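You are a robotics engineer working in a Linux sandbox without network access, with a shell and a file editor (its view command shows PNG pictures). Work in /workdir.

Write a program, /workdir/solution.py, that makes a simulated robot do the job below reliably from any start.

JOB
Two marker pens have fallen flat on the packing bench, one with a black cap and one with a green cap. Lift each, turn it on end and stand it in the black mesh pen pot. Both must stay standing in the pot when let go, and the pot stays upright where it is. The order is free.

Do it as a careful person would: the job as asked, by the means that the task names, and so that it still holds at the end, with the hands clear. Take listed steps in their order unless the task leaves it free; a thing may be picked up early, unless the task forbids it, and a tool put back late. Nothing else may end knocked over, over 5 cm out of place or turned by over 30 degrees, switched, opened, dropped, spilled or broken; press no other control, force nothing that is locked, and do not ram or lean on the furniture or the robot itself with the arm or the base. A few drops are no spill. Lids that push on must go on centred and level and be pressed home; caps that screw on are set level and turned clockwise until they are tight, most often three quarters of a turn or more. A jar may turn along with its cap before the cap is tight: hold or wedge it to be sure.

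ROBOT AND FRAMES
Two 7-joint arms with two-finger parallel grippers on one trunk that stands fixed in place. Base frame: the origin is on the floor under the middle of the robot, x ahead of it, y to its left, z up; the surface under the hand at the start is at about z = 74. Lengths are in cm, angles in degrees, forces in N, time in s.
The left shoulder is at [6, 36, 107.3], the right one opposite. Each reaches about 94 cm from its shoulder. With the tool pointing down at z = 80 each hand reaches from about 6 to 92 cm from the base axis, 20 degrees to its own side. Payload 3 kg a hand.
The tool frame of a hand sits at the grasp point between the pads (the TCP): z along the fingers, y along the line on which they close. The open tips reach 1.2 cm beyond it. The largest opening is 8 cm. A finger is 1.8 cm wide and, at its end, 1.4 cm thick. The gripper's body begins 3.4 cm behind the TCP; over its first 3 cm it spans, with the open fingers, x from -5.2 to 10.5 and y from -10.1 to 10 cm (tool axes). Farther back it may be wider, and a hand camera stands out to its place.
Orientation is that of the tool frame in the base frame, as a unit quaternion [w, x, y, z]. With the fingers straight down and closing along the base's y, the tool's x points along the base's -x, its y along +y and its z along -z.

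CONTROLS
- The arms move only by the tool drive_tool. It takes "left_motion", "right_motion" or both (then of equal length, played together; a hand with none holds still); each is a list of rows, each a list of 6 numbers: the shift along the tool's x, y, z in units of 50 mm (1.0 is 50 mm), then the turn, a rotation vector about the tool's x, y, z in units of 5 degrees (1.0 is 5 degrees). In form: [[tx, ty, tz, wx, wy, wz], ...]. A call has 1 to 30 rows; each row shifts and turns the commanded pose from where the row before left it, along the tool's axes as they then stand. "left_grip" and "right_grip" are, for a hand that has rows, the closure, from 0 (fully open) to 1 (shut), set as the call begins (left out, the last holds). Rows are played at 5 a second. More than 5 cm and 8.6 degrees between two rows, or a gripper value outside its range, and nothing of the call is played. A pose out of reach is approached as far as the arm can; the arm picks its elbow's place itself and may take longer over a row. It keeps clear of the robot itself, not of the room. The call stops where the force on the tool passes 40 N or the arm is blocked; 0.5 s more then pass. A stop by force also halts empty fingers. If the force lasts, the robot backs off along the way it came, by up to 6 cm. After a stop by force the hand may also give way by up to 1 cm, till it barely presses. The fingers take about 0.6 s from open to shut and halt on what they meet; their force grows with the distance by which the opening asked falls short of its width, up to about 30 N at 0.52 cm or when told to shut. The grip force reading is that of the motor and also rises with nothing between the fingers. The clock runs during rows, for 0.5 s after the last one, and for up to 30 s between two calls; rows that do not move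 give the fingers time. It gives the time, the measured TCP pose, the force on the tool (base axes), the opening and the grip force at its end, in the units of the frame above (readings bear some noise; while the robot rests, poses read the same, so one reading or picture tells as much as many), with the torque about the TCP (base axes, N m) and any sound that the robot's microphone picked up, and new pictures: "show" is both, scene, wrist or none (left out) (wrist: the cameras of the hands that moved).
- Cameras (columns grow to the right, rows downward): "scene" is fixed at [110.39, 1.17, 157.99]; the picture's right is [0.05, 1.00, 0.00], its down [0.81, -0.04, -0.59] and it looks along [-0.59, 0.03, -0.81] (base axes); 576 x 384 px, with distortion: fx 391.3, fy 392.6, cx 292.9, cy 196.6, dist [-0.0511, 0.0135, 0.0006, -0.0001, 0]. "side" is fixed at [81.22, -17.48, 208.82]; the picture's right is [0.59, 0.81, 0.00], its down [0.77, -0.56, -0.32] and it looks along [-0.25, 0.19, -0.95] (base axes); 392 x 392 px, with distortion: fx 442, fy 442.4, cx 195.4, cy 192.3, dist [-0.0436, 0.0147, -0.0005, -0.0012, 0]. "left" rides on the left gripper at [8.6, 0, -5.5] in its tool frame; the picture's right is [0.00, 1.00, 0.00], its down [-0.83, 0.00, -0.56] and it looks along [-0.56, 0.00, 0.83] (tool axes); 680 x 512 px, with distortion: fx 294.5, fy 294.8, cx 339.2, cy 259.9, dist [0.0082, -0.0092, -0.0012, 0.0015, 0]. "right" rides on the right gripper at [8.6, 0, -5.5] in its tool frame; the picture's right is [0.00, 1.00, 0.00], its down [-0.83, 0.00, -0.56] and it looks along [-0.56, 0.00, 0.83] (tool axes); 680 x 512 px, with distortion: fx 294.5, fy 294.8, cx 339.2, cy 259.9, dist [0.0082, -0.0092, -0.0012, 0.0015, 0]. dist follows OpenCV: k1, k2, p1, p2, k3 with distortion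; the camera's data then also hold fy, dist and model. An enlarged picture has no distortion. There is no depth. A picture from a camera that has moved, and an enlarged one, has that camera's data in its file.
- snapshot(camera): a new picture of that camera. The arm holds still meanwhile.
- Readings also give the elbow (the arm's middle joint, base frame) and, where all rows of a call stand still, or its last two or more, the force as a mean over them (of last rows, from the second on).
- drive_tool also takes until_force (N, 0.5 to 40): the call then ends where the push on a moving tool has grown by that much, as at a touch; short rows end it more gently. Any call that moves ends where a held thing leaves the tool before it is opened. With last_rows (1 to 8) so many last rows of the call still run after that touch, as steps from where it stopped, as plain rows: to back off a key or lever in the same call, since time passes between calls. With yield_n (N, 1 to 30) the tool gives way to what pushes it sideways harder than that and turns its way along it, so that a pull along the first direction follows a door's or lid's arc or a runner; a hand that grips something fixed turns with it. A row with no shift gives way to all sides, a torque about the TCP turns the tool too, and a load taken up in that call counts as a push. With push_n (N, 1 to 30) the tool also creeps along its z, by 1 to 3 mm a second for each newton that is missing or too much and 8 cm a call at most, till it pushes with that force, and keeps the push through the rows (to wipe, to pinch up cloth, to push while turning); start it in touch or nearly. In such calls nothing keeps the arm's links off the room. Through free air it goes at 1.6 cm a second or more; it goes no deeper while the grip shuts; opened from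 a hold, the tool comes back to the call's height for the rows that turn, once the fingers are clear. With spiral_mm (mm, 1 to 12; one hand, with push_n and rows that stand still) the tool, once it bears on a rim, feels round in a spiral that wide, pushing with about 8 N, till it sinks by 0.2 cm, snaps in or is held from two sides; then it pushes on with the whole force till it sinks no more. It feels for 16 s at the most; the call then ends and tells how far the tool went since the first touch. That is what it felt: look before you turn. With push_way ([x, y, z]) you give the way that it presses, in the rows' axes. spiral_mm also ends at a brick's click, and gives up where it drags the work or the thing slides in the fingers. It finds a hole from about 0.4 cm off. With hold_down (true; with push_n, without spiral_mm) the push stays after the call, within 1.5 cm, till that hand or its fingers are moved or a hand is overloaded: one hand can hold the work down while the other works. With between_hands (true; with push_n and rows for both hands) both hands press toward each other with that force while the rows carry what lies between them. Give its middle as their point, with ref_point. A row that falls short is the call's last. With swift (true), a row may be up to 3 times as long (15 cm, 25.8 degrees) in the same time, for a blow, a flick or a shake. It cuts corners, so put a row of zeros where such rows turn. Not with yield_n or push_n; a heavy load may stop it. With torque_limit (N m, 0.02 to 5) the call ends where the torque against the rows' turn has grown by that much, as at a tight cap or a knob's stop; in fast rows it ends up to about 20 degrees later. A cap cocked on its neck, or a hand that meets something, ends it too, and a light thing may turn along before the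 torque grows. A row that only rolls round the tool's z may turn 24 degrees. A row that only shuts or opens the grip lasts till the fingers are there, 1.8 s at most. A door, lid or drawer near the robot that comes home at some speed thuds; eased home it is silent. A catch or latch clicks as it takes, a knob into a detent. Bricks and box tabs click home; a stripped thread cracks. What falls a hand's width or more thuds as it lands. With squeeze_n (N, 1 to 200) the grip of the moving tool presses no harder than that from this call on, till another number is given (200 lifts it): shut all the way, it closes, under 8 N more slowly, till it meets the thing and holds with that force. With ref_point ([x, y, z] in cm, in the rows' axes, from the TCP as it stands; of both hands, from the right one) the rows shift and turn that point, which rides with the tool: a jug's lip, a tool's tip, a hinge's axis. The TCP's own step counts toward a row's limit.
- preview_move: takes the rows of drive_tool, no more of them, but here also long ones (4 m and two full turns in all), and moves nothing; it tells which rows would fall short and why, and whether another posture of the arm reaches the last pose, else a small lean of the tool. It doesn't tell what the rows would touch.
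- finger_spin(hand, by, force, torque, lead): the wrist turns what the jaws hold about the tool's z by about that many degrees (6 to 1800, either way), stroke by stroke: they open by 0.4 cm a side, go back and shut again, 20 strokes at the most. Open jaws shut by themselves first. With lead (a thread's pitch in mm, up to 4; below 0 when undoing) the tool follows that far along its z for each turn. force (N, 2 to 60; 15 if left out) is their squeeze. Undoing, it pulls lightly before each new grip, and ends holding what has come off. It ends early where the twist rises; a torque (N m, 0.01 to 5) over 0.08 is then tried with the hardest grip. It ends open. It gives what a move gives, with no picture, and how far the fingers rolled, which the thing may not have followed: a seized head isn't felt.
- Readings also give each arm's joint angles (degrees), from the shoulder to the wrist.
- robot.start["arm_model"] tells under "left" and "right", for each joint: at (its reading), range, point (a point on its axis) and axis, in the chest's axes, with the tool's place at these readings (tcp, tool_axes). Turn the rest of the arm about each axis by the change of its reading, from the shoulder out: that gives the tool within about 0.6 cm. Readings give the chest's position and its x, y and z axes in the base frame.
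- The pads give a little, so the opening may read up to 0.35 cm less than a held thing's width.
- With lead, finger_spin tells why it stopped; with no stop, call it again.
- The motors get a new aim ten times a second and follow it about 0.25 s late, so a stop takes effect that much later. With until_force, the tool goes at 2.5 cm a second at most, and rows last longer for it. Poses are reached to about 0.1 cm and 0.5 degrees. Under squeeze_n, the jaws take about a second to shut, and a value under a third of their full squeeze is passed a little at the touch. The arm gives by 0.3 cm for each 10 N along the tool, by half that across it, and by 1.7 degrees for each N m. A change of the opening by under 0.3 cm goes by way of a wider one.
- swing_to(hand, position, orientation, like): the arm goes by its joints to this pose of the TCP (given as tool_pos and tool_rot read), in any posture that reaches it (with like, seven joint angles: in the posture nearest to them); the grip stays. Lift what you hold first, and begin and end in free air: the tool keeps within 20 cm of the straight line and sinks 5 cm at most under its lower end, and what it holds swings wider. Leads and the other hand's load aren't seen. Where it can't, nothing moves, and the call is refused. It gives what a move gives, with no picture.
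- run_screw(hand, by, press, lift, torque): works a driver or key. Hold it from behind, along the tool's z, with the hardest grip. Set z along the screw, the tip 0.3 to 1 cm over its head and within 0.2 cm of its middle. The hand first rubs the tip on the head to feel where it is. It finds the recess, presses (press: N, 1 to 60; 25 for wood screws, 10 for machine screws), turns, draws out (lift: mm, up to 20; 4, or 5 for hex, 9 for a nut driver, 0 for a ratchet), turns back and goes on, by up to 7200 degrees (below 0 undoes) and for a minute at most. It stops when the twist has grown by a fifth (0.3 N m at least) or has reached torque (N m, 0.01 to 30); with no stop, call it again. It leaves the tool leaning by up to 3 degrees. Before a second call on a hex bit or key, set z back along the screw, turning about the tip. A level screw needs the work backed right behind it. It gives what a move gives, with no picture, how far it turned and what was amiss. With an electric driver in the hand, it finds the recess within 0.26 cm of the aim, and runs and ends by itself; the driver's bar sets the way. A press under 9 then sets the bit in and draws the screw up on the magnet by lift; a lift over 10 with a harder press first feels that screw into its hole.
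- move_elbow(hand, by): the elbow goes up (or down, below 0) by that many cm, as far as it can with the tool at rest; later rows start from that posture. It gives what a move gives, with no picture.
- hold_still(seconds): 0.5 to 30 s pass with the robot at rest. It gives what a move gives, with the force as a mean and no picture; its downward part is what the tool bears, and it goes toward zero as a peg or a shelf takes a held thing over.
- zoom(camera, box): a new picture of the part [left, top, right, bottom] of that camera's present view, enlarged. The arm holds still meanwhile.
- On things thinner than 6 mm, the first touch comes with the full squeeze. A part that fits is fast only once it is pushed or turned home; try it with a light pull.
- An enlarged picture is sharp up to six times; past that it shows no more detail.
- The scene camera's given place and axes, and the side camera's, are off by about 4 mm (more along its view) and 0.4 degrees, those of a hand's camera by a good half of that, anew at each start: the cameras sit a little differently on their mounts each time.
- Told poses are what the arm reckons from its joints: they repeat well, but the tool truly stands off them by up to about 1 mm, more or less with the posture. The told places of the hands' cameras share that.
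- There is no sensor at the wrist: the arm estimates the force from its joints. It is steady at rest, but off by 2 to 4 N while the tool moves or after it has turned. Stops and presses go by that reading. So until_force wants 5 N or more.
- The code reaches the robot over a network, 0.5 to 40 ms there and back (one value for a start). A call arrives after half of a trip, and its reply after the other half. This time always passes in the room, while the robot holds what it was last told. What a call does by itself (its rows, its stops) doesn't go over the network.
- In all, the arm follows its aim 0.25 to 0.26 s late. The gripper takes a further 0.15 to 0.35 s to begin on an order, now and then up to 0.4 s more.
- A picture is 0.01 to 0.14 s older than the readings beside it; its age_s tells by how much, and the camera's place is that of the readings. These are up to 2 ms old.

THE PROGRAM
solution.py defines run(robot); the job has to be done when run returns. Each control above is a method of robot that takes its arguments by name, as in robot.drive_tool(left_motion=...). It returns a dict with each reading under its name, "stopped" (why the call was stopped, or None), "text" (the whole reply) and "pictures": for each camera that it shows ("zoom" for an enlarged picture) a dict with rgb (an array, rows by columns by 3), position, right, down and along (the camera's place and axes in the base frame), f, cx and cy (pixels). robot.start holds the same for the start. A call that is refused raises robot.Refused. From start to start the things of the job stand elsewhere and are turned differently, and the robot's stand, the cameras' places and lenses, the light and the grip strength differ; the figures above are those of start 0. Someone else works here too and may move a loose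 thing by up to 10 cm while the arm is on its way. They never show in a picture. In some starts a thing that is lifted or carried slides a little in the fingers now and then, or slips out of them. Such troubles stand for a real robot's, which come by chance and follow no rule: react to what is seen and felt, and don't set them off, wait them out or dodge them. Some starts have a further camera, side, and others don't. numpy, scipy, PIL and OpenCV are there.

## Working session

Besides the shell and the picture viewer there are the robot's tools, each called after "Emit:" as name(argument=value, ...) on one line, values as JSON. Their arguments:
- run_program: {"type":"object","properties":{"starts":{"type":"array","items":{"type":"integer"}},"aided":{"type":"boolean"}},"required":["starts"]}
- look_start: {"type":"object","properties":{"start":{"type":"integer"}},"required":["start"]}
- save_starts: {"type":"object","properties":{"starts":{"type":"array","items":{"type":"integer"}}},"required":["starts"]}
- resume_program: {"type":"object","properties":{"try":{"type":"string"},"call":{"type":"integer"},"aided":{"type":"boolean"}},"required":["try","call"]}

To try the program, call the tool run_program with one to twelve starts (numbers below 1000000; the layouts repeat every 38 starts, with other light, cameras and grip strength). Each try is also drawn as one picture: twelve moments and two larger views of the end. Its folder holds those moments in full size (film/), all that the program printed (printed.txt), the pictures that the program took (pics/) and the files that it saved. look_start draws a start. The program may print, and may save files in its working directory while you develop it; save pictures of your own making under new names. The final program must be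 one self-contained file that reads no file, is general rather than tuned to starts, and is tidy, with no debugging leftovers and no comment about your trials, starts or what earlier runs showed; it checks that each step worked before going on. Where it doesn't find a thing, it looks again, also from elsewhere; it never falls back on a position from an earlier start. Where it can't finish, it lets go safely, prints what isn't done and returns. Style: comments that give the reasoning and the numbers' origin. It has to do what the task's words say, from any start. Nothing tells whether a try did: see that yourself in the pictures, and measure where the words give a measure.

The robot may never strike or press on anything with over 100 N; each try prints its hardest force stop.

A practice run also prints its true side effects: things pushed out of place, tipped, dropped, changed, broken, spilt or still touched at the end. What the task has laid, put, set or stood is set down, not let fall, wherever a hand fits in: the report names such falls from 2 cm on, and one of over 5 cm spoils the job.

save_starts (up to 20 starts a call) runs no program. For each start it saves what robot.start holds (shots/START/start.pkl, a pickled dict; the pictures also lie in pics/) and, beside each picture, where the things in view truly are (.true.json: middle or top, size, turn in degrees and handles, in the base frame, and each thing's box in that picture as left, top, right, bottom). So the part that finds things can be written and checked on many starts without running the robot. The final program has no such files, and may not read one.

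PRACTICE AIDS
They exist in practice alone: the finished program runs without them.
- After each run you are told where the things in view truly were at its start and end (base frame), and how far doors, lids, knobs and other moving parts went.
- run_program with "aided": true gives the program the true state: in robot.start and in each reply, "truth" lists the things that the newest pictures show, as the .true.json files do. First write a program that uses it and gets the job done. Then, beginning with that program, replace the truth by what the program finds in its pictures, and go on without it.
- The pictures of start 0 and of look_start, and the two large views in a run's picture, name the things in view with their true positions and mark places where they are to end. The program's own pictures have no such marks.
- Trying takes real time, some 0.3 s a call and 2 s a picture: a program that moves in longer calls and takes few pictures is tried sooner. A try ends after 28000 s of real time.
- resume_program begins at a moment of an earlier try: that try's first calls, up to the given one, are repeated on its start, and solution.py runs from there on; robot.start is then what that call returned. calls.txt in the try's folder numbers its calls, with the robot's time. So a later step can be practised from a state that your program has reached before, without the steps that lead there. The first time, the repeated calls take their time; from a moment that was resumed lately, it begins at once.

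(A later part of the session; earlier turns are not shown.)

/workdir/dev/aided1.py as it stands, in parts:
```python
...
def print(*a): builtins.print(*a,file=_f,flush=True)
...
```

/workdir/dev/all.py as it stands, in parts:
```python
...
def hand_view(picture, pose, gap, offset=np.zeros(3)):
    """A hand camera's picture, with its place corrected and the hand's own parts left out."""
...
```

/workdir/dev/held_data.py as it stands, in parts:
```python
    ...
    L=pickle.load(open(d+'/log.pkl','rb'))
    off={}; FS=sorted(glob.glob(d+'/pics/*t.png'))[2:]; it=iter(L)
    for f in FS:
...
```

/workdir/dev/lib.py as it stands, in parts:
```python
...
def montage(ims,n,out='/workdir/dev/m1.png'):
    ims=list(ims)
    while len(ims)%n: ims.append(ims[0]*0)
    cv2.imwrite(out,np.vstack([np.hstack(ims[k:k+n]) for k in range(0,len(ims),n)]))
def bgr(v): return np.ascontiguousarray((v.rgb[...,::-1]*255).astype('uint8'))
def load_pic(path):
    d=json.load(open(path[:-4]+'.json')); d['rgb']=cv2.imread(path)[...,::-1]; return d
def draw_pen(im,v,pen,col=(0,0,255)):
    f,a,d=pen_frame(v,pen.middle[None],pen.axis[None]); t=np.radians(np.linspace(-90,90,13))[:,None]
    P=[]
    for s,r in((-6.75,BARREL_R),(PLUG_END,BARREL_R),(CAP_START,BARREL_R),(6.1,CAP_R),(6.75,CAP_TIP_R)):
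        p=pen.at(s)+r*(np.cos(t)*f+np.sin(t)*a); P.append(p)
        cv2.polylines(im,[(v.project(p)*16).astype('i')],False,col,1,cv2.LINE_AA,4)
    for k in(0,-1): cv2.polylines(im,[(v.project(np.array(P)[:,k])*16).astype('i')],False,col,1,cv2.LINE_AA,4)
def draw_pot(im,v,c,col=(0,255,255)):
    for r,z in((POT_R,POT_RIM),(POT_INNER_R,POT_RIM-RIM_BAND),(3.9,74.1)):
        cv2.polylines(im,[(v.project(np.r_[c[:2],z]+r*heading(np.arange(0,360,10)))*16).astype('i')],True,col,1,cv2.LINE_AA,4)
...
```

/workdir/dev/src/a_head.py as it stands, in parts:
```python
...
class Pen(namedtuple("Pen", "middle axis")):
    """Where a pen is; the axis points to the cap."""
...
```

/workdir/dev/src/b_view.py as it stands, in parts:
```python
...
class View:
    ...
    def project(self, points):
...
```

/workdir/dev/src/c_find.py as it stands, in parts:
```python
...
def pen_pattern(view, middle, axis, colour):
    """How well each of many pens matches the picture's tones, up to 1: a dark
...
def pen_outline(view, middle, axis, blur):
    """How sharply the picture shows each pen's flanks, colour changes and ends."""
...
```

Emit:
run_program(starts=[167,0,7,2], aided=true)

```text
start 167: the program ran to its end; ended at 136 s after 99 calls; force stops 0; side effects: none; picture: runs/007_start167/film.png
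truly, at the start (base frame, cm): marker pen middle [66.9, 16.5, 74.9], turned -165.0 degrees; pot of pens top [81.8, -18.8, 74.4], turned -137.0 degrees; marker pen middle [55.2, -26.7, 74.9], turned -111.0 degrees; tare button middle [70.5, -57.0, 77.7], slid to -0.0 (shut 0.0, open 0.3); pen pot middle [81.8, -18.8, 78.9], turned -137.0 degrees; parcel scale middle [86.7, -49.5, 77.0], turned -90.0 degrees
truly, at the end (base frame, cm): marker pen middle [83.9, -18.4, 81.1], turned 10.0 degrees; pot of pens top [81.8, -18.8, 74.4], turned -137.0 degrees; marker pen middle [79.8, -19.1, 81.1], turned 9.0 degrees; tare button middle [70.5, -57.0, 77.7], slid to -0.0 (shut 0.0, open 0.3); small box lid middle [75.9, 41.5, 79.5], turned to -0.0 degrees (shut 0.0, open 125.0)
truly, parts that move: tare button slides from 0 (shut) to 3 (open) mm: -0 at the start, -0 to -0 on the way, -0 at the end; small box lid turns from 0 (shut) to 125 (open) degrees: -0 at the start, -0 to -0 on the way, -0 at the end
Starting again on the black pen: the pen is no longer where it was
Both pens stand in the pot.

start 0: the program ran to its end; ended at 115 s after 82 calls; force stops 0; side effects: none; picture: runs/007_start0/film.png
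truly, at the start (base frame, cm): marker pen middle [48.2, 23.3, 74.9], turned 24.0 degrees; pot of pens top [84.4, 22.7, 74.4], turned -172.0 degrees; marker pen middle [54.7, -24.2, 74.9], turned -53.0 degrees; tare button middle [65.5, -32.0, 77.7], slid to -0.0 (shut 0.0, open 0.3); parcel scale middle [81.7, -24.5, 77.0], turned -90.0 degrees; pen pot middle [84.4, 22.7, 78.9], turned -172.0 degrees
truly, at the end (base frame, cm): marker pen middle [86.4, 22.2, 81.1], turned -14.0 degrees; pot of pens top [84.4, 22.7, 74.4], turned -172.0 degrees; marker pen middle [82.6, 23.1, 81.1], turned -13.0 degrees; tare button middle [65.5, -32.0, 77.7], slid to -0.0 (shut 0.0, open 0.3); small box lid middle [70.9, 65.5, 79.5], turned to -0.0 degrees (shut 0.0, open 125.0)
truly, parts that move: tare button slides from 0 (shut) to 3 (open) mm: -0 at the start, -0 to -0 on the way, -0 at the end; small box lid turns from 0 (shut) to 125 (open) degrees: -0 at the start, -0 to -0 on the way, -0 at the end
Both pens stand in the pot.

start 7: the program ran to its end; ended at 904 s after 709 calls; force stops 1, the hardest at 40 N; side effects: none; picture: runs/007_start7/film.png
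truly, at the start (base frame, cm): marker pen middle [56.4, 39.8, 74.9], turned -19.0 degrees; pot of pens top [78.2, 25.0, 74.4], turned -68.0 degrees; marker pen middle [85.3, -20.7, 74.9], turned 66.0 degrees; pen pot middle [78.2, 25.0, 78.9], turned -68.0 degrees
truly, at the end (base frame, cm): marker pen middle [80.4, 25.4, 81.2], turned 18.0 degrees; pot of pens top [78.2, 25.0, 74.4], turned -68.0 degrees; marker pen middle [85.3, -20.7, 74.9], turned 66.0 degrees; tare button middle [70.5, -52.0, 77.7], slid to -0.0 (shut 0.0, open 0.3)
truly, parts that move: tare button slides from 0 (shut) to 3 (open) mm: -0 at the start, -0 to -0 on the way, -0 at the end; small box lid turns from 0 (shut) to 125 (open) degrees: -0 at the start, -0 to -0 on the way, -0 at the end; emergency stop slides from 0 (shut) to 8 (open) mm: 0 at the start, 0 to 0 on the way, 0 at the end; belt speed dial turns from 0 (shut) to 90 (open) degrees: 45 at the start, 45 to 45 on the way, 45 at the end
ine, as far along as the tool got
Starting again on the green pen: the pen is no longer where it was
Starting again on the green pen: the pen is no longer where it was
Starting again on the green pen: the pen is no longer where it was
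Starting again on the green pen: the pen is no longer where it was
Starting again on the green pen: the pen is no longer where it was
Starting again on the green pen: the pen is no longer where it was
Starting again on the green pen: the pen is no longer where it was
Starting again on the green pen: the pen is no longer where it was
Starting again on the green pen: the pen is no longer where it was
Starting again on the green pen: the pen is no longer where it was
Starting again on the green pen: the pen is no longer where it was
Starting again on the green pen: the pen is no longer where it was
Starting again on the green pen: stopped in row 7 (right hand): the force on the tool changed by as much as was asked; the commanded pose now lies on the row's line, as far along as the tool got
Starting again on the green pen: the pen is no longer where it was
Starting again on the green pen: the pen is no longer where it was
Starting again on the green pen: the pen is no longer where it was
Starting again on the green pen: the pen is no longer where it was
Starting again on the green pen: stopped in row 4 (right hand): the force on the tool changed by as much as was asked; the commanded pose now lies on the row's line, as far along as the tool got
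Starting again on the green pen: the pen is no longer where it was
Starting again on the green pen: stopped in row 4 (right hand): the force on the tool passed its limit at 40 N (the readings are from after the stop); the commanded pose is now the measured one
Starting again on the green pen: the pen is no longer where it was
Starting again on the green pen: the pen is no longer where it was
Starting again on the green pen: the pen is no longer where it was
Starting again on the green pen: the pen is no longer where it was
Starting again on the green pen: the pen is no longer where it was
Starting again on the green pen: the pen is no longer where it was
Starting again on the green pen: the pen is no longer where it was
Starting again on the green pen: the pen is no longer where it was
Starting again on the green pen: the pen is no longer where it was
Starting again on the green pen: the pen is no longer where it was
Not done: the green pen does not stand in the pot; too many goes failed.

start 2: the program ran to its end; ended at 278 s after 222 calls; force stops 0; side effects: none; picture: runs/007_start2/film.png
truly, at the start (base frame, cm): marker pen middle [74.9, 36.5, 74.9], turned 40.0 degrees; pot of pens top [86.9, -8.9, 74.4], turned 50.0 degrees; marker pen middle [51.0, -7.1, 74.9], turned -17.0 degrees; pen pot middle [86.9, -8.9, 78.9], turned 50.0 degrees; parcel scale middle [81.8, -49.5, 77.0], turned -90.0 degrees; relay box middle [69.0, 76.0, 76.0], turned -82.0 degrees; small box lid middle [70.9, 57.6, 79.5], turned to -0.0 degrees (shut 0.0, open 125.0)
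truly, at the end (base frame, cm): marker pen middle [87.5, -9.4, 81.1], turned -5.0 degrees; pot of pens top [86.9, -8.9, 74.4], turned 50.0 degrees; marker pen middle [85.0, -8.0, 81.1], turned 45.0 degrees; tare button middle [65.5, -57.0, 77.7], slid to -0.0 (shut 0.0, open 0.3); small box lid middle [70.9, 57.6, 79.5], turned to -0.0 degrees (shut 0.0, open 125.0); small box middle [73.0, 57.5, 77.5], turned -92.0 degrees
truly, parts that move: small box lid turns from 0 (shut) to 125 (open) degrees: -0 at the start, -0 to -0 on the way, -0 at the end; tare button slides from 0 (shut) to 3 (open) mm: -0 at the start, -0 to -0 on the way, -0 at the end; emergency stop slides from 0 (shut) to 8 (open) mm: 0 at the start, 0 to 0 on the way, 0 at the end; belt speed dial turns from 0 (shut) to 90 (open) degrees: 45 at the start, 45 to 45 on the way, 45 at the end
Starting again on the black pen: the pen is no longer where it was
Starting again on the black pen: stopped in row 8 (left hand): the held thing left the tool; the commanded pose is now the measured one
Starting again on the black pen: stopped in row 9 (left hand): the held thing left the tool; the commanded pose is now the measured one
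Starting again on the green pen: stopped in row 7 (right hand): the held thing left the tool; the commanded pose is now the measured one
Starting again on the green pen: stopped in row 9 (right hand): the held thing left the tool; the commanded pose is now the measured one
Starting again on the green pen: stopped in row 20 (left hand): the held thing left the tool; the commanded pose is now the measured one
Both pens stand in the pot.
```

```bash
cd /workdir; grep -v "\. drive\|\. swing" runs/007_start0/log.txt | cut -c1-260 | head -80
```

```text
   0.0 > find pot
   0.0   > survey [84.2 22.6] pot
  11.0     fit_pot  -> ([84.33 22.58], 0.45) [0.1s] 
  11.0     fit_pen  -> (Pen([89.84 21.59 74.95] yaw-157 rise2), 0.61) [0.2s] black
  11.0     fit_pen  -> (Pen([89.06 20.13 74.68] yaw-176 rise13), 0.59) [0.2s] black
  11.0     fit_pen  -> (Pen([88.07 21.46 78.19] yaw-91 rise-77), 0.63) [0.2s] black
  11.0     fit_pen  -> (Pen([85.82 22.4  80.58] yaw53 rise-64), 0.54) [0.2s] black
  11.0   survey -> None [3.1s] #0 pot [84.33 22.58]  standing [] || mar[48.2, 23.3, 74.9]y24t0 mar[54.7, -24.2, 74.9]y-53t0 pen[84.4, 22.7, 78.9]y-172t0
  11.0 > find black
  11.0   > survey [48.14 23.32] black
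  22.0     fit_pen  -> (Pen([48.1  23.3  74.95] yaw24 rise1), 1.08) [0.3s] black
  22.0     fit_pen  -> (Pen([44.36 21.75 75.01] yaw-157 rise-1), 0.82) [0.2s] black
  22.0   survey -> None [1.4s] #1 pot [84.33 22.58] blackPen([48.12 23.29 74.9 ] yaw24 rise0) standing [] || mar[48.2, 23.3, 74.9]y24t0 mar[54.7, -24.2, 74.9]y-53t0
  22.0 > move_pen black
  22.0   plan_move  -> Plan(left [ 52.06  25.02  75.69  23.64 -42.     0.  ] gap4.3 pot=True [85.54 22.38 85.76 -9.7  41.    0.  ]) [0.4s] 
  25.5   > pick_up 
  27.0       look 8 mar[48.2, 23.3, 74.9]y24t0 mar[54.7, -24.2, 74.9]y-53t0 pen[84.4, 22.7, 78.9]y-172t0
  27.0     fit_pen  -> (Pen([48.08 23.41 74.9 ] yaw24 rise0), 1.08) [0.1s] black
  29.9       look 9 mar[48.2, 23.3, 74.9]y24t0 mar[54.7, -24.2, 74.9]y-53t0 pen[84.4, 22.7, 78.9]y-172t0
  29.9     fit_pen  -> (Pen([48.08 23.43 74.9 ] yaw24 rise0), 1.06) [0.1s] black
  31.9       look 10 mar[48.2, 23.3, 74.9]y24t0 mar[54.7, -24.2, 74.9]y-53t0 pen[84.4, 22.7, 78.9]y-172t0
  31.9     fit_pen  -> (Pen([48.08 23.44 74.9 ] yaw24 rise0), 1.00) [0.1s] black
  33.7   > stand_up 
  37.0       look 11 mar[77.0, 16.7, 96.2]y-6t75 mar[54.7, -24.2, 74.9]y-53t0 pen[84.4, 22.7, 78.9]y-172t0
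  37.0     fit_held_pen  -> (Pen([2.74 0.05 3.32] yaw179 rise-43), 1.05) [0.1s] 
  37.0     fit_pot  -> ([84.28 22.6 ], 0.43) [0.0s] 
  37.0     pose_in_pot  -> [85.8  22.41 85.7  -9.7  39.68  0.  ] [0.2s] 
  44.2 > find black
  44.2   > survey [82.94 22.93] black
  53.0     fit_pot  -> ([84.31 22.55], 0.42) [0.1s] 
  53.0     fit_pen  -> (Pen([87.78 23.13 76.73] yaw158 rise10), 0.66) [0.2s] black
  53.0     fit_pen  -> (Pen([91.34 21.7  76.19] yaw-21 rise-13), 0.62) [0.2s] black
  53.0     fit_pen  -> (Pen([86.45 22.13 81.09] yaw-15 rise77), 0.94) [0.2s] black
  53.0     fit_pen  -> (Pen([87.54 21.11 81.36] yaw102 rise81), 0.69) [0.2s] black
  53.0   survey -> None [3.3s] #2 pot [84.31 22.55] blackPen([86.45 22.13 81.09] yaw-15 rise77) standing ['black'] || mar[86.4, 22.2, 81.1]y-14t77 mar[54.7, -24.2, 74.9]y-53t0 pen[84.4, 22.7, 78.9]y-172t0
  53.0 > find green
  53.0   > survey [ 54.88 -24.25] green
  65.7     fit_pot  -> ([ 61.62 -27.63], 0.12) [0.1s] 
  65.7     fit_pen  -> (Pen([ 67.28 -18.66  75.77] yaw-40 rise-8), 0.62) [0.2s] black
  65.7     fit_pen  -> (Pen([ 66.86 -22.2   76.4 ] yaw-41 rise-8), 0.60) [0.2s] black
  65.7     fit_pen  -> (Pen([ 54.74 -24.21  75.07] yaw-54 rise1), 0.96) [0.2s] green
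  65.7     fit_pen  -> (Pen([ 60.05 -30.56  73.67] yaw137 rise22), 0.58) [0.2s] green
  65.7   survey -> None [2.2s] #3 pot [84.31 22.55] blackPen([86.45 22.13 81.09] yaw-15 rise77) greenPen([ 54.8 -24.2  74.9] yaw-54 rise0) standing ['black'] || mar[86.4, 22.2, 81.1]y-14t77 mar[54.7, -24.2, 74.9]y-53t0
  65.7 > move_pen green
  65.7   plan_move  -> Plan(left [  52.25  -20.73   75.69 -233.65  -42.      0.  ] gap4.3 pot=True [81.94 22.96 85.77 -9.73 46.    0.  ]) [0.9s] 
  75.5   > pick_up 
  77.1       look 20 mar[86.4, 22.2, 81.1]y-14t77 mar[54.7, -24.2, 74.9]y-53t0
  77.1     fit_pen  -> (Pen([ 54.69 -24.14  74.9 ] yaw-53 rise0), 0.94) [0.1s] green
  80.0       look 21 mar[86.4, 22.2, 81.1]y-14t77 mar[54.7, -24.2, 74.9]y-53t0
  80.0     fit_pen  -> (Pen([ 54.65 -24.19  74.9 ] yaw-54 rise0), 0.86) [0.1s] green
  82.0       look 22 mar[86.4, 22.2, 81.1]y-14t77 mar[54.7, -24.2, 74.9]y-53t0
  82.0     fit_pen  -> (Pen([ 54.67 -24.16  74.9 ] yaw-53 rise0), 0.85) [0.1s] green
  83.2   > stand_up 
  91.0       look 23 mar[86.4, 22.2, 81.1]y-14t77 mar[73.6, 17.4, 96.1]y174t75 pen[84.4, 22.7, 78.9]y-172t0
  91.0     fit_held_pen  -> (Pen([ 2.59 -0.09  3.42] yaw-1 rise41), 0.95) [0.1s] 
  91.0     fit_pot  -> ([84.25 22.61], 0.48) [0.0s] 
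  91.0     pose_in_pot  -> [81.88 23.19 85.67 -9.73 47.04  0.  ] [0.1s] 
  98.2 > find green
  98.2   > survey [79.65 23.65] green
 108.1     fit_pot  -> ([84.33 22.56], 0.44) [0.1s] 
 108.1     fit_pen  -> (Pen([90.45 21.78 73.98] yaw139 rise4), 0.60) [0.2s] black
 108.1     fit_pen  -> (Pen([86.72 20.75 77.18] yaw-178 rise9), 0.62) [0.2s] black
 108.1     fit_pen  -> (Pen([86.85 21.9  81.31] yaw-5 rise85), 0.86) [0.2s] black
 108.1     fit_pen  -> (Pen([83.53 21.21 82.53] yaw-107 rise-75), 0.53) [0.2s] black
 108.1     fit_pen  -> (Pen([91.65 22.31 75.52] yaw-27 rise4), 0.28) [0.2s] green
 108.1     fit_pen  -> (Pen([93.01 19.68 74.07] yaw-3 rise-7), 0.32) [0.2s] green
 108.1     fit_pen  -> (Pen([82.58 22.85 81.12] yaw101 rise-89), 0.75) [0.2s] green
 108.1     fit_pen  -> (Pen([87.62 22.36 81.16] yaw-151 rise77), 0.41) [0.2s] green
 108.1   survey -> None [4.0s] #4 pot [84.33 22.56] blackPen([86.85 21.9  81.31] yaw-5 rise85) greenPen([82.58 22.85 81.12] yaw101 rise-89) standing ['black', 'green'] || mar[86.4, 22.2, 81.1]y-14t77 mar[82.6, 23.1, 81.1]y-13t90 pen[84.4, 22.7, 78.9]y-172t0
```

```bash
cd /workdir; f=runs/007_start7/log.txt; n=$(grep -n "move_pen green" $f | sed -n 2p | cut -d: -f1); sed -n "$n,+14p" $f | cut -c1-230; echo; grep -B7 -A1 "passed its limit" $f | head -9| cut -c1-230; echo;  grep -B5 "changed by as much" $f | grep "drive\|plan_move"| cut -c1-170
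```

```text
 252.0 > move_pen green
 252.0   plan_move  -> Plan(right [ 85.01 -20.66  75.6   67.02  16.     0.  ] gap4.3 pot=False [ 63.  -12.   75.6  60.   16.    0. ]) [0.7s] 
 256.3     . swing r 0 [84.97, -20.62, 97.99] q [6, 50, 5, 58, 11, 64, -63] gap 8.01 0.0 F [0.9, 2.8, 1.3]  
 256.3   > pick_up 
 257.8       . drive r 5 [85.02, -20.63, 82.59] q [5, 62, 6, 60, 11, 51, -66] gap 4.29 0.1 F [3.8, 1.1, 2.8]  
 257.8       look 72 mar[80.4, 25.4, 81.2]y18t79 mar[85.3, -20.7, 74.9]y66t0
 257.8     fit_pen  -> (Pen([ 85.15 -20.7   74.9 ] yaw66 rise0), 0.98) [0.1s] green
 260.6       . drive r 7 [85.12, -20.72, 78.13] q [6, 68, 6, 57, 11, 48, -65] gap 4.29 0.0 F [-0.7, 1.1, -1.0]  
 260.6       look 73 mar[80.4, 25.4, 81.2]y18t79 mar[85.3, -20.7, 74.9]y66t0
 260.6     fit_pen  -> (Pen([ 85.15 -20.66  74.9 ] yaw66 rise0), 0.89) [0.1s] green
 262.0       . drive r 5 [85.16, -20.73, 77.87] q [6, 69, 6, 55, 11, 49, -65] gap 4.29 0.0 F [-0.8, -0.7, 0.8] stopped in row 3 (right hand): the force on the tool changed by as much as was asked; the commanded pose now lies on th
 262.0   ! pick_up Setback("stopped in row 3 (right hand): the force on the tool changed by as much as was asked; the commanded p
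 262.0   > recover 
 263.3       . drive r 4 [85.17, -20.75, 77.89] q [5, 69, 6, 55, 11, 49, -65] gap 4.29 0.0 F [-0.6, -1.2, 0.2]  
 263.3 ! move_pen Setback("stopped in row 3 (right hand): the force on the tool changed by as much as was asked; the commanded p

 688.1   > pick_up 
 689.6       . drive r 5 [83.32, -24.58, 82.37] q [7, 62, 2, 57, -2, 61, -57] gap 4.29 0.1 F [6.1, 5.3, 5.8]  
 689.6       look 189 mar[80.4, 25.4, 81.2]y18t79 mar[85.3, -20.7, 74.9]y66t0
 689.6     fit_pen  -> (Pen([ 85.16 -20.63  74.9 ] yaw66 rise0), 0.92) [0.1s] green
 692.5       . drive r 7 [83.35, -24.5, 77.9] q [7, 68, 2, 54, -2, 58, -56] gap 4.29 0.0 F [-0.8, 0.6, 1.1]  
 692.5       look 190 mar[80.4, 25.4, 81.2]y18t79 mar[85.3, -20.7, 74.9]y66t0
 692.5     fit_pen  -> (Pen([ 85.26 -20.33  74.9 ] yaw65 rise0), 0.67) [0.1s] green
 694.1       . drive r 5 [83.47, -24.24, 76.58] q [8, 70, 2, 52, -2, 58, -56] gap 4.29 0.1 F [-0.8, -0.9, 0.3] stopped in row 4 (right hand): the force on the tool passed its limit at 40 N (the readings are from after the stop); t
 694.1   ! pick_up Setback('stopped in row 4 (right hand): the force on the tool passed its limit at 40 N (the readings are from 

 260.6       . drive r 7 [85.12, -20.72, 78.13] q [6, 68, 6, 57, 11, 48, -65] gap 4.29 0.0 F [-0.7, 1.1, -1.0]  
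 262.0       . drive r 5 [85.16, -20.73, 77.87] q [6, 69, 6, 55, 11, 49, -65] gap 4.29 0.0 F [-0.8, -0.7, 0.8] stopped in row 3 (right hand): the force on the tool change
 263.3       . drive r 4 [85.17, -20.75, 77.89] q [5, 69, 6, 55, 11, 49, -65] gap 4.29 0.0 F [-0.6, -1.2, 0.2]  
 538.2       . drive r 5 [83.36, -24.67, 82.66] q [-2, 55, 9, 76, 36, 40, 89] gap 4.29 0.0 F [-1.2, -1.7, 0.0]  
 541.0       . drive r 7 [83.37, -24.66, 79.04] q [-2, 59, 9, 74, 36, 38, 88] gap 4.29 0.2 F [1.5, 0.4, -0.3] stopped in row 7 (right hand): the force on the tool changed
 542.4       . drive r 4 [83.37, -24.67, 79.04] q [-2, 59, 9, 74, 36, 38, 88] gap 4.29 0.1 F [1.3, -0.2, -1.4]  
 647.6       . drive r 7 [85.3, -20.87, 78.29] q [4, 64, 6, 66, 39, 37, 93] gap 4.29 0.2 F [-1.0, -0.6, 0.4]  
 649.6       . drive r 5 [85.32, -20.19, 76.59] q [4, 68, 6, 62, 37, 40, 92] gap 4.29 0.1 F [1.2, 0.9, -1.0] stopped in row 4 (right hand): the force on the tool changed 
 651.0       . drive r 4 [85.32, -20.18, 76.6] q [4, 68, 6, 62, 38, 40, 92] gap 4.29 0.1 F [0.3, 1.2, -0.7]  
```

```bash
cd /workdir/dev; cat >> lib.py <<'E'
class Rec:
    def __init__(s,run):
        s.d=glob.glob(f'/workdir/runs/{run}')[0]; r=pickle.load(open(s.d+'/rec.pkl','rb')); s.looks=r['looks']; s.surveys=r['surveys']
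        s.files=[f for f in sorted(glob.glob(s.d+'/pics/*t.png'),key=lambda f:int(os.path.basename(f).split('_')[0])) if not os.path.basename(f).startswith('000_')]
        if len(s.files)!=len(s.looks): print('pics',len(s.files),'looks',len(s.looks))
    def view(s,i):
        l=s.looks[i]; return hand_view(load_pic(s.files[i]),l['pose'],l['gap'],l['off'])
    def views(s,k): n=s.surveys[k]['last']; return [s.view(i) for i in range(n-4,n)]
def draw_edges(im,v,P):
    for u,z in zip(v.project(P),P[:,2]-74):
        col=(255,128,0) if z<1.2 else (255,255,0) if z<2.5 else (0,255,0) if z<4.6 else (0,255,255) if z<6.5 else (0,0,255) if z<8 else (255,0,255)
        cv2.circle(im,tuple(int(k) for k in u),2,col,-1)
def label(im,t,w=None):
    if w: im=cv2.resize(im,(w,w*im.shape[0]//im.shape[1]),interpolation=cv2.INTER_AREA)
    cv2.putText(im,str(t),(5,18),0,0.6,(0,0,255),2); return im
E
cat > show.py <<'E'
# show.py RUN ncols width item...   item: 12 = look 12, s3 = survey 3's last view with findings, S3 = its four views
from lib import *
r=Rec(sys.argv[1]); n=int(sys.argv[2]); w=int(sys.argv[3]); ims=[]
for a in sys.argv[4:]:
    if a[0] in 'sS':
        k=int(a[1:]); V=r.views(k); S=r.surveys[k]
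        if a[0]=='S': ims+=[label(bgr(v),a,w) for v in V[:-1]]
        v=V[-1]; im=bgr(v); draw_edges(im,v,S['edges'])
        for p in S['pens'].values(): draw_pen(im,v,Pen(*p))
        if S['pot'] is not None: draw_pot(im,v,S['pot'])
        ims.append(label(im,a,w))
    else: ims.append(label(bgr(r.view(int(a))),a,w))
montage(ims,n)
E
f=../runs/007_start7/log.txt; grep "survey ->" $f | head -12 | cut -c1-50 | tr '\n' ';'; grep -B2 "no longer" $f | grep "look\|fit_pen" | sed -n 1,12p | cut -c1-130; python show.py 007_start7 4 420 S9 72 73 189 190
```

```text
  12.4   survey -> None [3.3s] #0 pot [78.32 24.91;  23.6   survey -> None [1.4s] #1 pot [78.32 24.91;  40.2   survey -> None [1.4s] #2 pot [78.32 24.91;  63.7   survey -> None [1.5s] #3 pot [78.32 24.91;  89.3   survey -> None [2.9s] #4 pot [78.35 25.01; 115.5   survey -> None [2.9s] #5 pot [78.33 24.96; 140.8   survey -> None [3.2s] #6 pot [78.37 24.98; 150.4   survey -> None [1.7s] #7 pot [78.37 24.98; 176.8   survey -> None [1.5s] #8 pot [78.37 24.98; 214.4   survey -> None [2.5s] #9 pot [78.22 24.93; 227.1   survey -> None [1.5s] #10 pot [78.22 24.9; 239.4   survey -> None [0.6s] #11 pot [78.22 24.9;  29.1       look 8 mar[53.3, 34.2, 74.8]y-19t45 mar[85.3, -20.7, 74.9]y66t0 pen[78.2, 25.0, 78.9]y-68t0
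  29.1     fit_pen  -> (Pen([57.68 40.95 74.9 ] yaw-28 rise0), 0.12) [0.1s] black
 282.6       look 79 mar[80.4, 25.4, 81.2]y18t79 mar[85.3, -20.7, 74.9]y66t0 pen[78.2, 25.0, 78.9]y-68t0
 282.6     fit_pen  -> (Pen([ 85.12 -20.8   74.9 ] yaw66 rise0), 0.51) [0.1s] green
 304.9       look 85 mar[80.4, 25.4, 81.2]y18t79 mar[85.3, -20.7, 74.9]y66t0 pen[78.2, 25.0, 78.9]y-68t0
 304.9     fit_pen  -> (Pen([ 85.13 -20.8   74.9 ] yaw66 rise0), 0.50) [0.1s] green
 327.0       look 91 mar[80.4, 25.4, 81.2]y18t79 mar[85.3, -20.7, 74.9]y66t0 pen[78.2, 25.0, 78.9]y-68t0
 327.0     fit_pen  -> (Pen([ 85.12 -20.78  74.9 ] yaw66 rise0), 0.50) [0.1s] green
 349.0       look 97 mar[80.4, 25.4, 81.2]y18t79 mar[85.3, -20.7, 74.9]y66t0 pen[78.2, 25.0, 78.9]y-68t0
 349.0     fit_pen  -> (Pen([ 85.09 -20.8   74.9 ] yaw66 rise0), 0.51) [0.1s] green
 371.2       look 103 mar[80.4, 25.4, 81.2]y18t79 mar[85.3, -20.7, 74.9]y66t0 pen[78.2, 25.0, 78.9]y-68t0
 371.2     fit_pen  -> (Pen([ 85.11 -20.81  74.9 ] yaw66 rise0), 0.50) [0.1s] green
```

View /workdir/dev/m1.png

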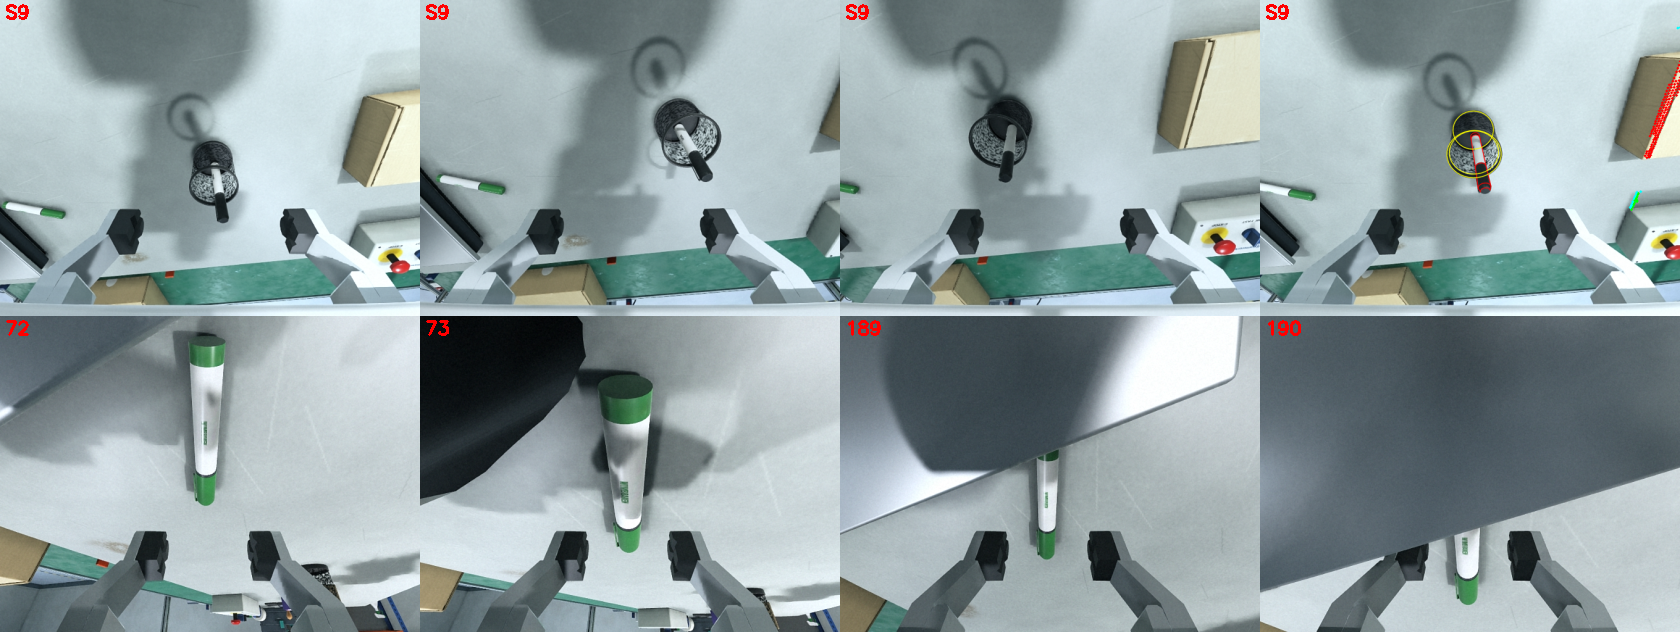

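```bash
cd /workdir/dev; python show.py 007_start7 3 520 S10 79 78
```

```text
(no output)
```

View /workdir/dev/m1.png

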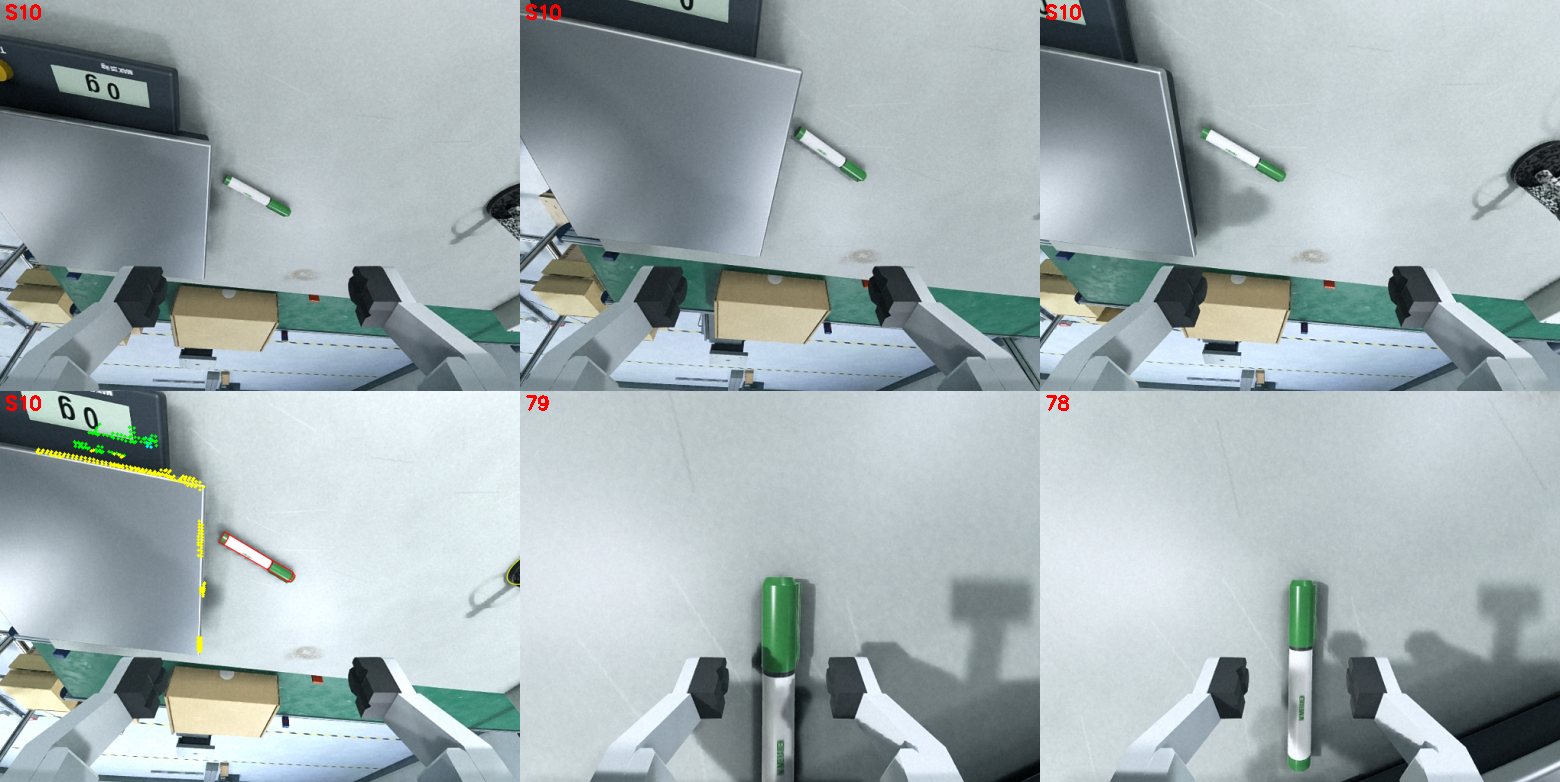

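```bash
cd /workdir/dev; python - <<'E'
from lib import *
ims=[]
for run in('007_start0','007_start167','007_start2'):
    r=Rec(run); S=r.surveys[-1]
    for v in r.views(-1):
        c=v.project(np.r_[S['pot'],81][None])[0]
        ims.append(cv2.resize(cv2.getRectSubPix(bgr(v),(170,170),tuple(map(float,c))),None,fx=2,fy=2,interpolation=cv2.INTER_CUBIC))
        print(run,[(c,pen_outline(v,p[0][None],p[1][None],1.0).round(2),pen_pattern(v,p[0][None],p[1][None],c).round(2)) for c,p in S['pens'].items()].__repr__().replace('array','').replace(', dtype=float32',''))
montage(ims,4)
E
grep "plan_move\|^.......!\|survey ->" ../runs/007_start2/log.txt | sed 's/survey -> None.*#/#/; s/pot \[.*||//' | cut -c1-150
```

```text
007_start0 [('black', ([0.29]), ([0.35])), ('green', ([0.35]), ([0.81]))]
007_start0 [('black', ([0.33]), ([0.95])), ('green', ([0.31]), ([0.85]))]
007_start0 [('black', ([0.42]), ([0.98])), ('green', ([0.36]), ([0.73]))]
007_start0 [('black', ([0.33]), ([0.58])), ('green', ([0.37]), ([0.76]))]
007_start167 [('black', ([0.28]), ([0.36])), ('green', ([0.4]), ([0.83]))]
007_start167 [('black', ([0.44]), ([0.94])), ('green', ([0.38]), ([0.75]))]
007_start167 [('black', ([0.26]), ([0.95])), ('green', ([0.35]), ([0.79]))]
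007_start167 [('black', ([0.36]), ([0.79])), ('green', ([0.38]), ([0.74]))]
007_start2 [('black', ([0.41]), ([0.95])), ('green', ([0.35]), ([0.8]))]
007_start2 [('black', ([0.4]), ([0.9])), ('green', ([0.38]), ([0.85]))]
007_start2 [('black', ([0.33]), ([0.83])), ('green', ([0.4]), ([0.83]))]
007_start2 [('black', ([0.44]), ([0.84])), ('green', ([0.38]), ([0.79]))]
  11.1   #0  mar[74.9, 36.5, 74.9]y40t0 mar[51.0, -7.1, 74.9]y-17t0 pen[86.9, -8.9, 78.9]y50t0
  24.2   #1  mar[74.9, 36.5, 74.9]y40t0 mar[51.0, -7.1, 74.9]y-17t0
  24.2   plan_move  -> Plan(left [  71.5    33.77   75.69 -140.49  -42.      0.  ] gap4.3 pot=True [ 86.06  -8.85  85.72 -29.26  50.     0.  ]) [0.5s]
  34.4 ! move_pen Setback('the pen is no longer where it was')
  44.5   #2  mar[69.1, 30.5, 74.9]y39t0 mar[51.0, -7.1, 74.9]y-17t0
  52.8   #3  mar[69.1, 30.5, 74.9]y39t0 mar[51.0, -7.1, 74.9]y-17t0
  52.8   plan_move  -> Plan(left [ 72.32  33.25  75.69  38.88 -42.     0.  ] gap4.3 pot=True [ 86.06  -8.85  85.72 -29.26  50.     0.  ]) [0.5s] 
  68.3 ! move_pen Setback('stopped in row 8 (left hand): the held thing left the tool; the commanded pose is now the measured on
  77.9   #4  mar[71.7, 33.4, 74.9]y44t0 mar[51.0, -7.1, 74.9]y-17t0 pen[86.9, -8.9, 78.9]y50t0
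  86.2   #5  mar[71.7, 33.4, 74.9]y44t0 mar[51.0, -7.1, 74.9]y-17t0
  86.2   plan_move  -> Plan(left [  68.49   30.39   75.69 -135.65  -42.      0.  ] gap4.3 pot=True [ 86.06  -8.85  85.72 -29.26  50.     0.  ]) [0.5s]
 101.8 ! move_pen Setback('stopped in row 9 (left hand): the held thing left the tool; the commanded pose is now the measured on
 111.3   #6  mar[69.3, 28.6, 74.9]y58t18 mar[51.0, -7.1, 74.9]y-17t0
 111.3   plan_move  -> Plan(left [ 71.49  32.19  75.69  57.74 -42.     0.  ] gap4.3 pot=True [ 86.06  -8.85  85.72 -29.26  50.     0.  ]) [0.4s] 
 147.8   #7  mar[87.5, -9.4, 81.1]y-5t90 mar[51.0, -7.1, 74.9]y-17t0 pen[86.9, -8.9, 78.9]y50t0
 158.2   #8  mar[87.5, -9.4, 81.1]y-5t90 mar[51.0, -7.1, 74.9]y-17t0
 158.2   plan_move  -> Plan(right [ 54.99  -8.42  75.69 -16.86 -42.     0.  ] gap4.3 pot=True [83.74 -8.61 85.72 18.48 50.    0.  ]) [0.5s] 
 173.8 ! move_pen Setback('stopped in row 7 (right hand): the held thing left the tool; the commanded pose is now the measured o
 182.8   #9  mar[87.5, -9.4, 81.1]y-5t90 mar[52.2, -6.9, 74.9]y-19t0 pen[86.9, -8.9, 78.9]y50t0
 182.8   plan_move  -> Plan(right [ 56.1   -8.34  75.69 -18.64 -42.     0.  ] gap4.3 pot=True [83.74 -8.61 85.72 18.48 50.    0.  ]) [0.5s] 
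 197.9 ! move_pen Setback('stopped in row 9 (right hand): the held thing left the tool; the commanded pose is now the measured o
 206.4   #10  mar[87.5, -9.4, 81.1]y-5t90 mar[63.8, -9.3, 74.8]y7t36 pen[86.9, -8.9, 78.9]y50t0
 206.4   plan_move  -> Plan(left [  59.3    -9.91   75.69 -172.97  -42.      0.  ] gap4.3 pot=True [ 85.01  -6.69  85.72 -29.24  50.     0.  ]) [0.8s]
 227.5 ! move_pen Setback('stopped in row 20 (left hand): the held thing left the tool; the commanded pose is now the measured o
 239.7   #11  mar[87.5, -9.4, 81.1]y-5t90 mar[67.2, -13.3, 74.8]y79t36 pen[86.9, -8.9, 78.9]y50t0
 239.7   plan_move  -> Plan(right [ 67.67  -9.26  75.69  79.54 -42.     0.  ] gap4.3 pot=True [83.74 -8.61 85.72 18.48 50.    0.  ]) [1.0s] 
 272.4   #12  mar[87.5, -9.4, 81.1]y-5t90 mar[85.0, -8.0, 81.1]y45t90 pen[86.9, -8.9, 78.9]y50t0
```

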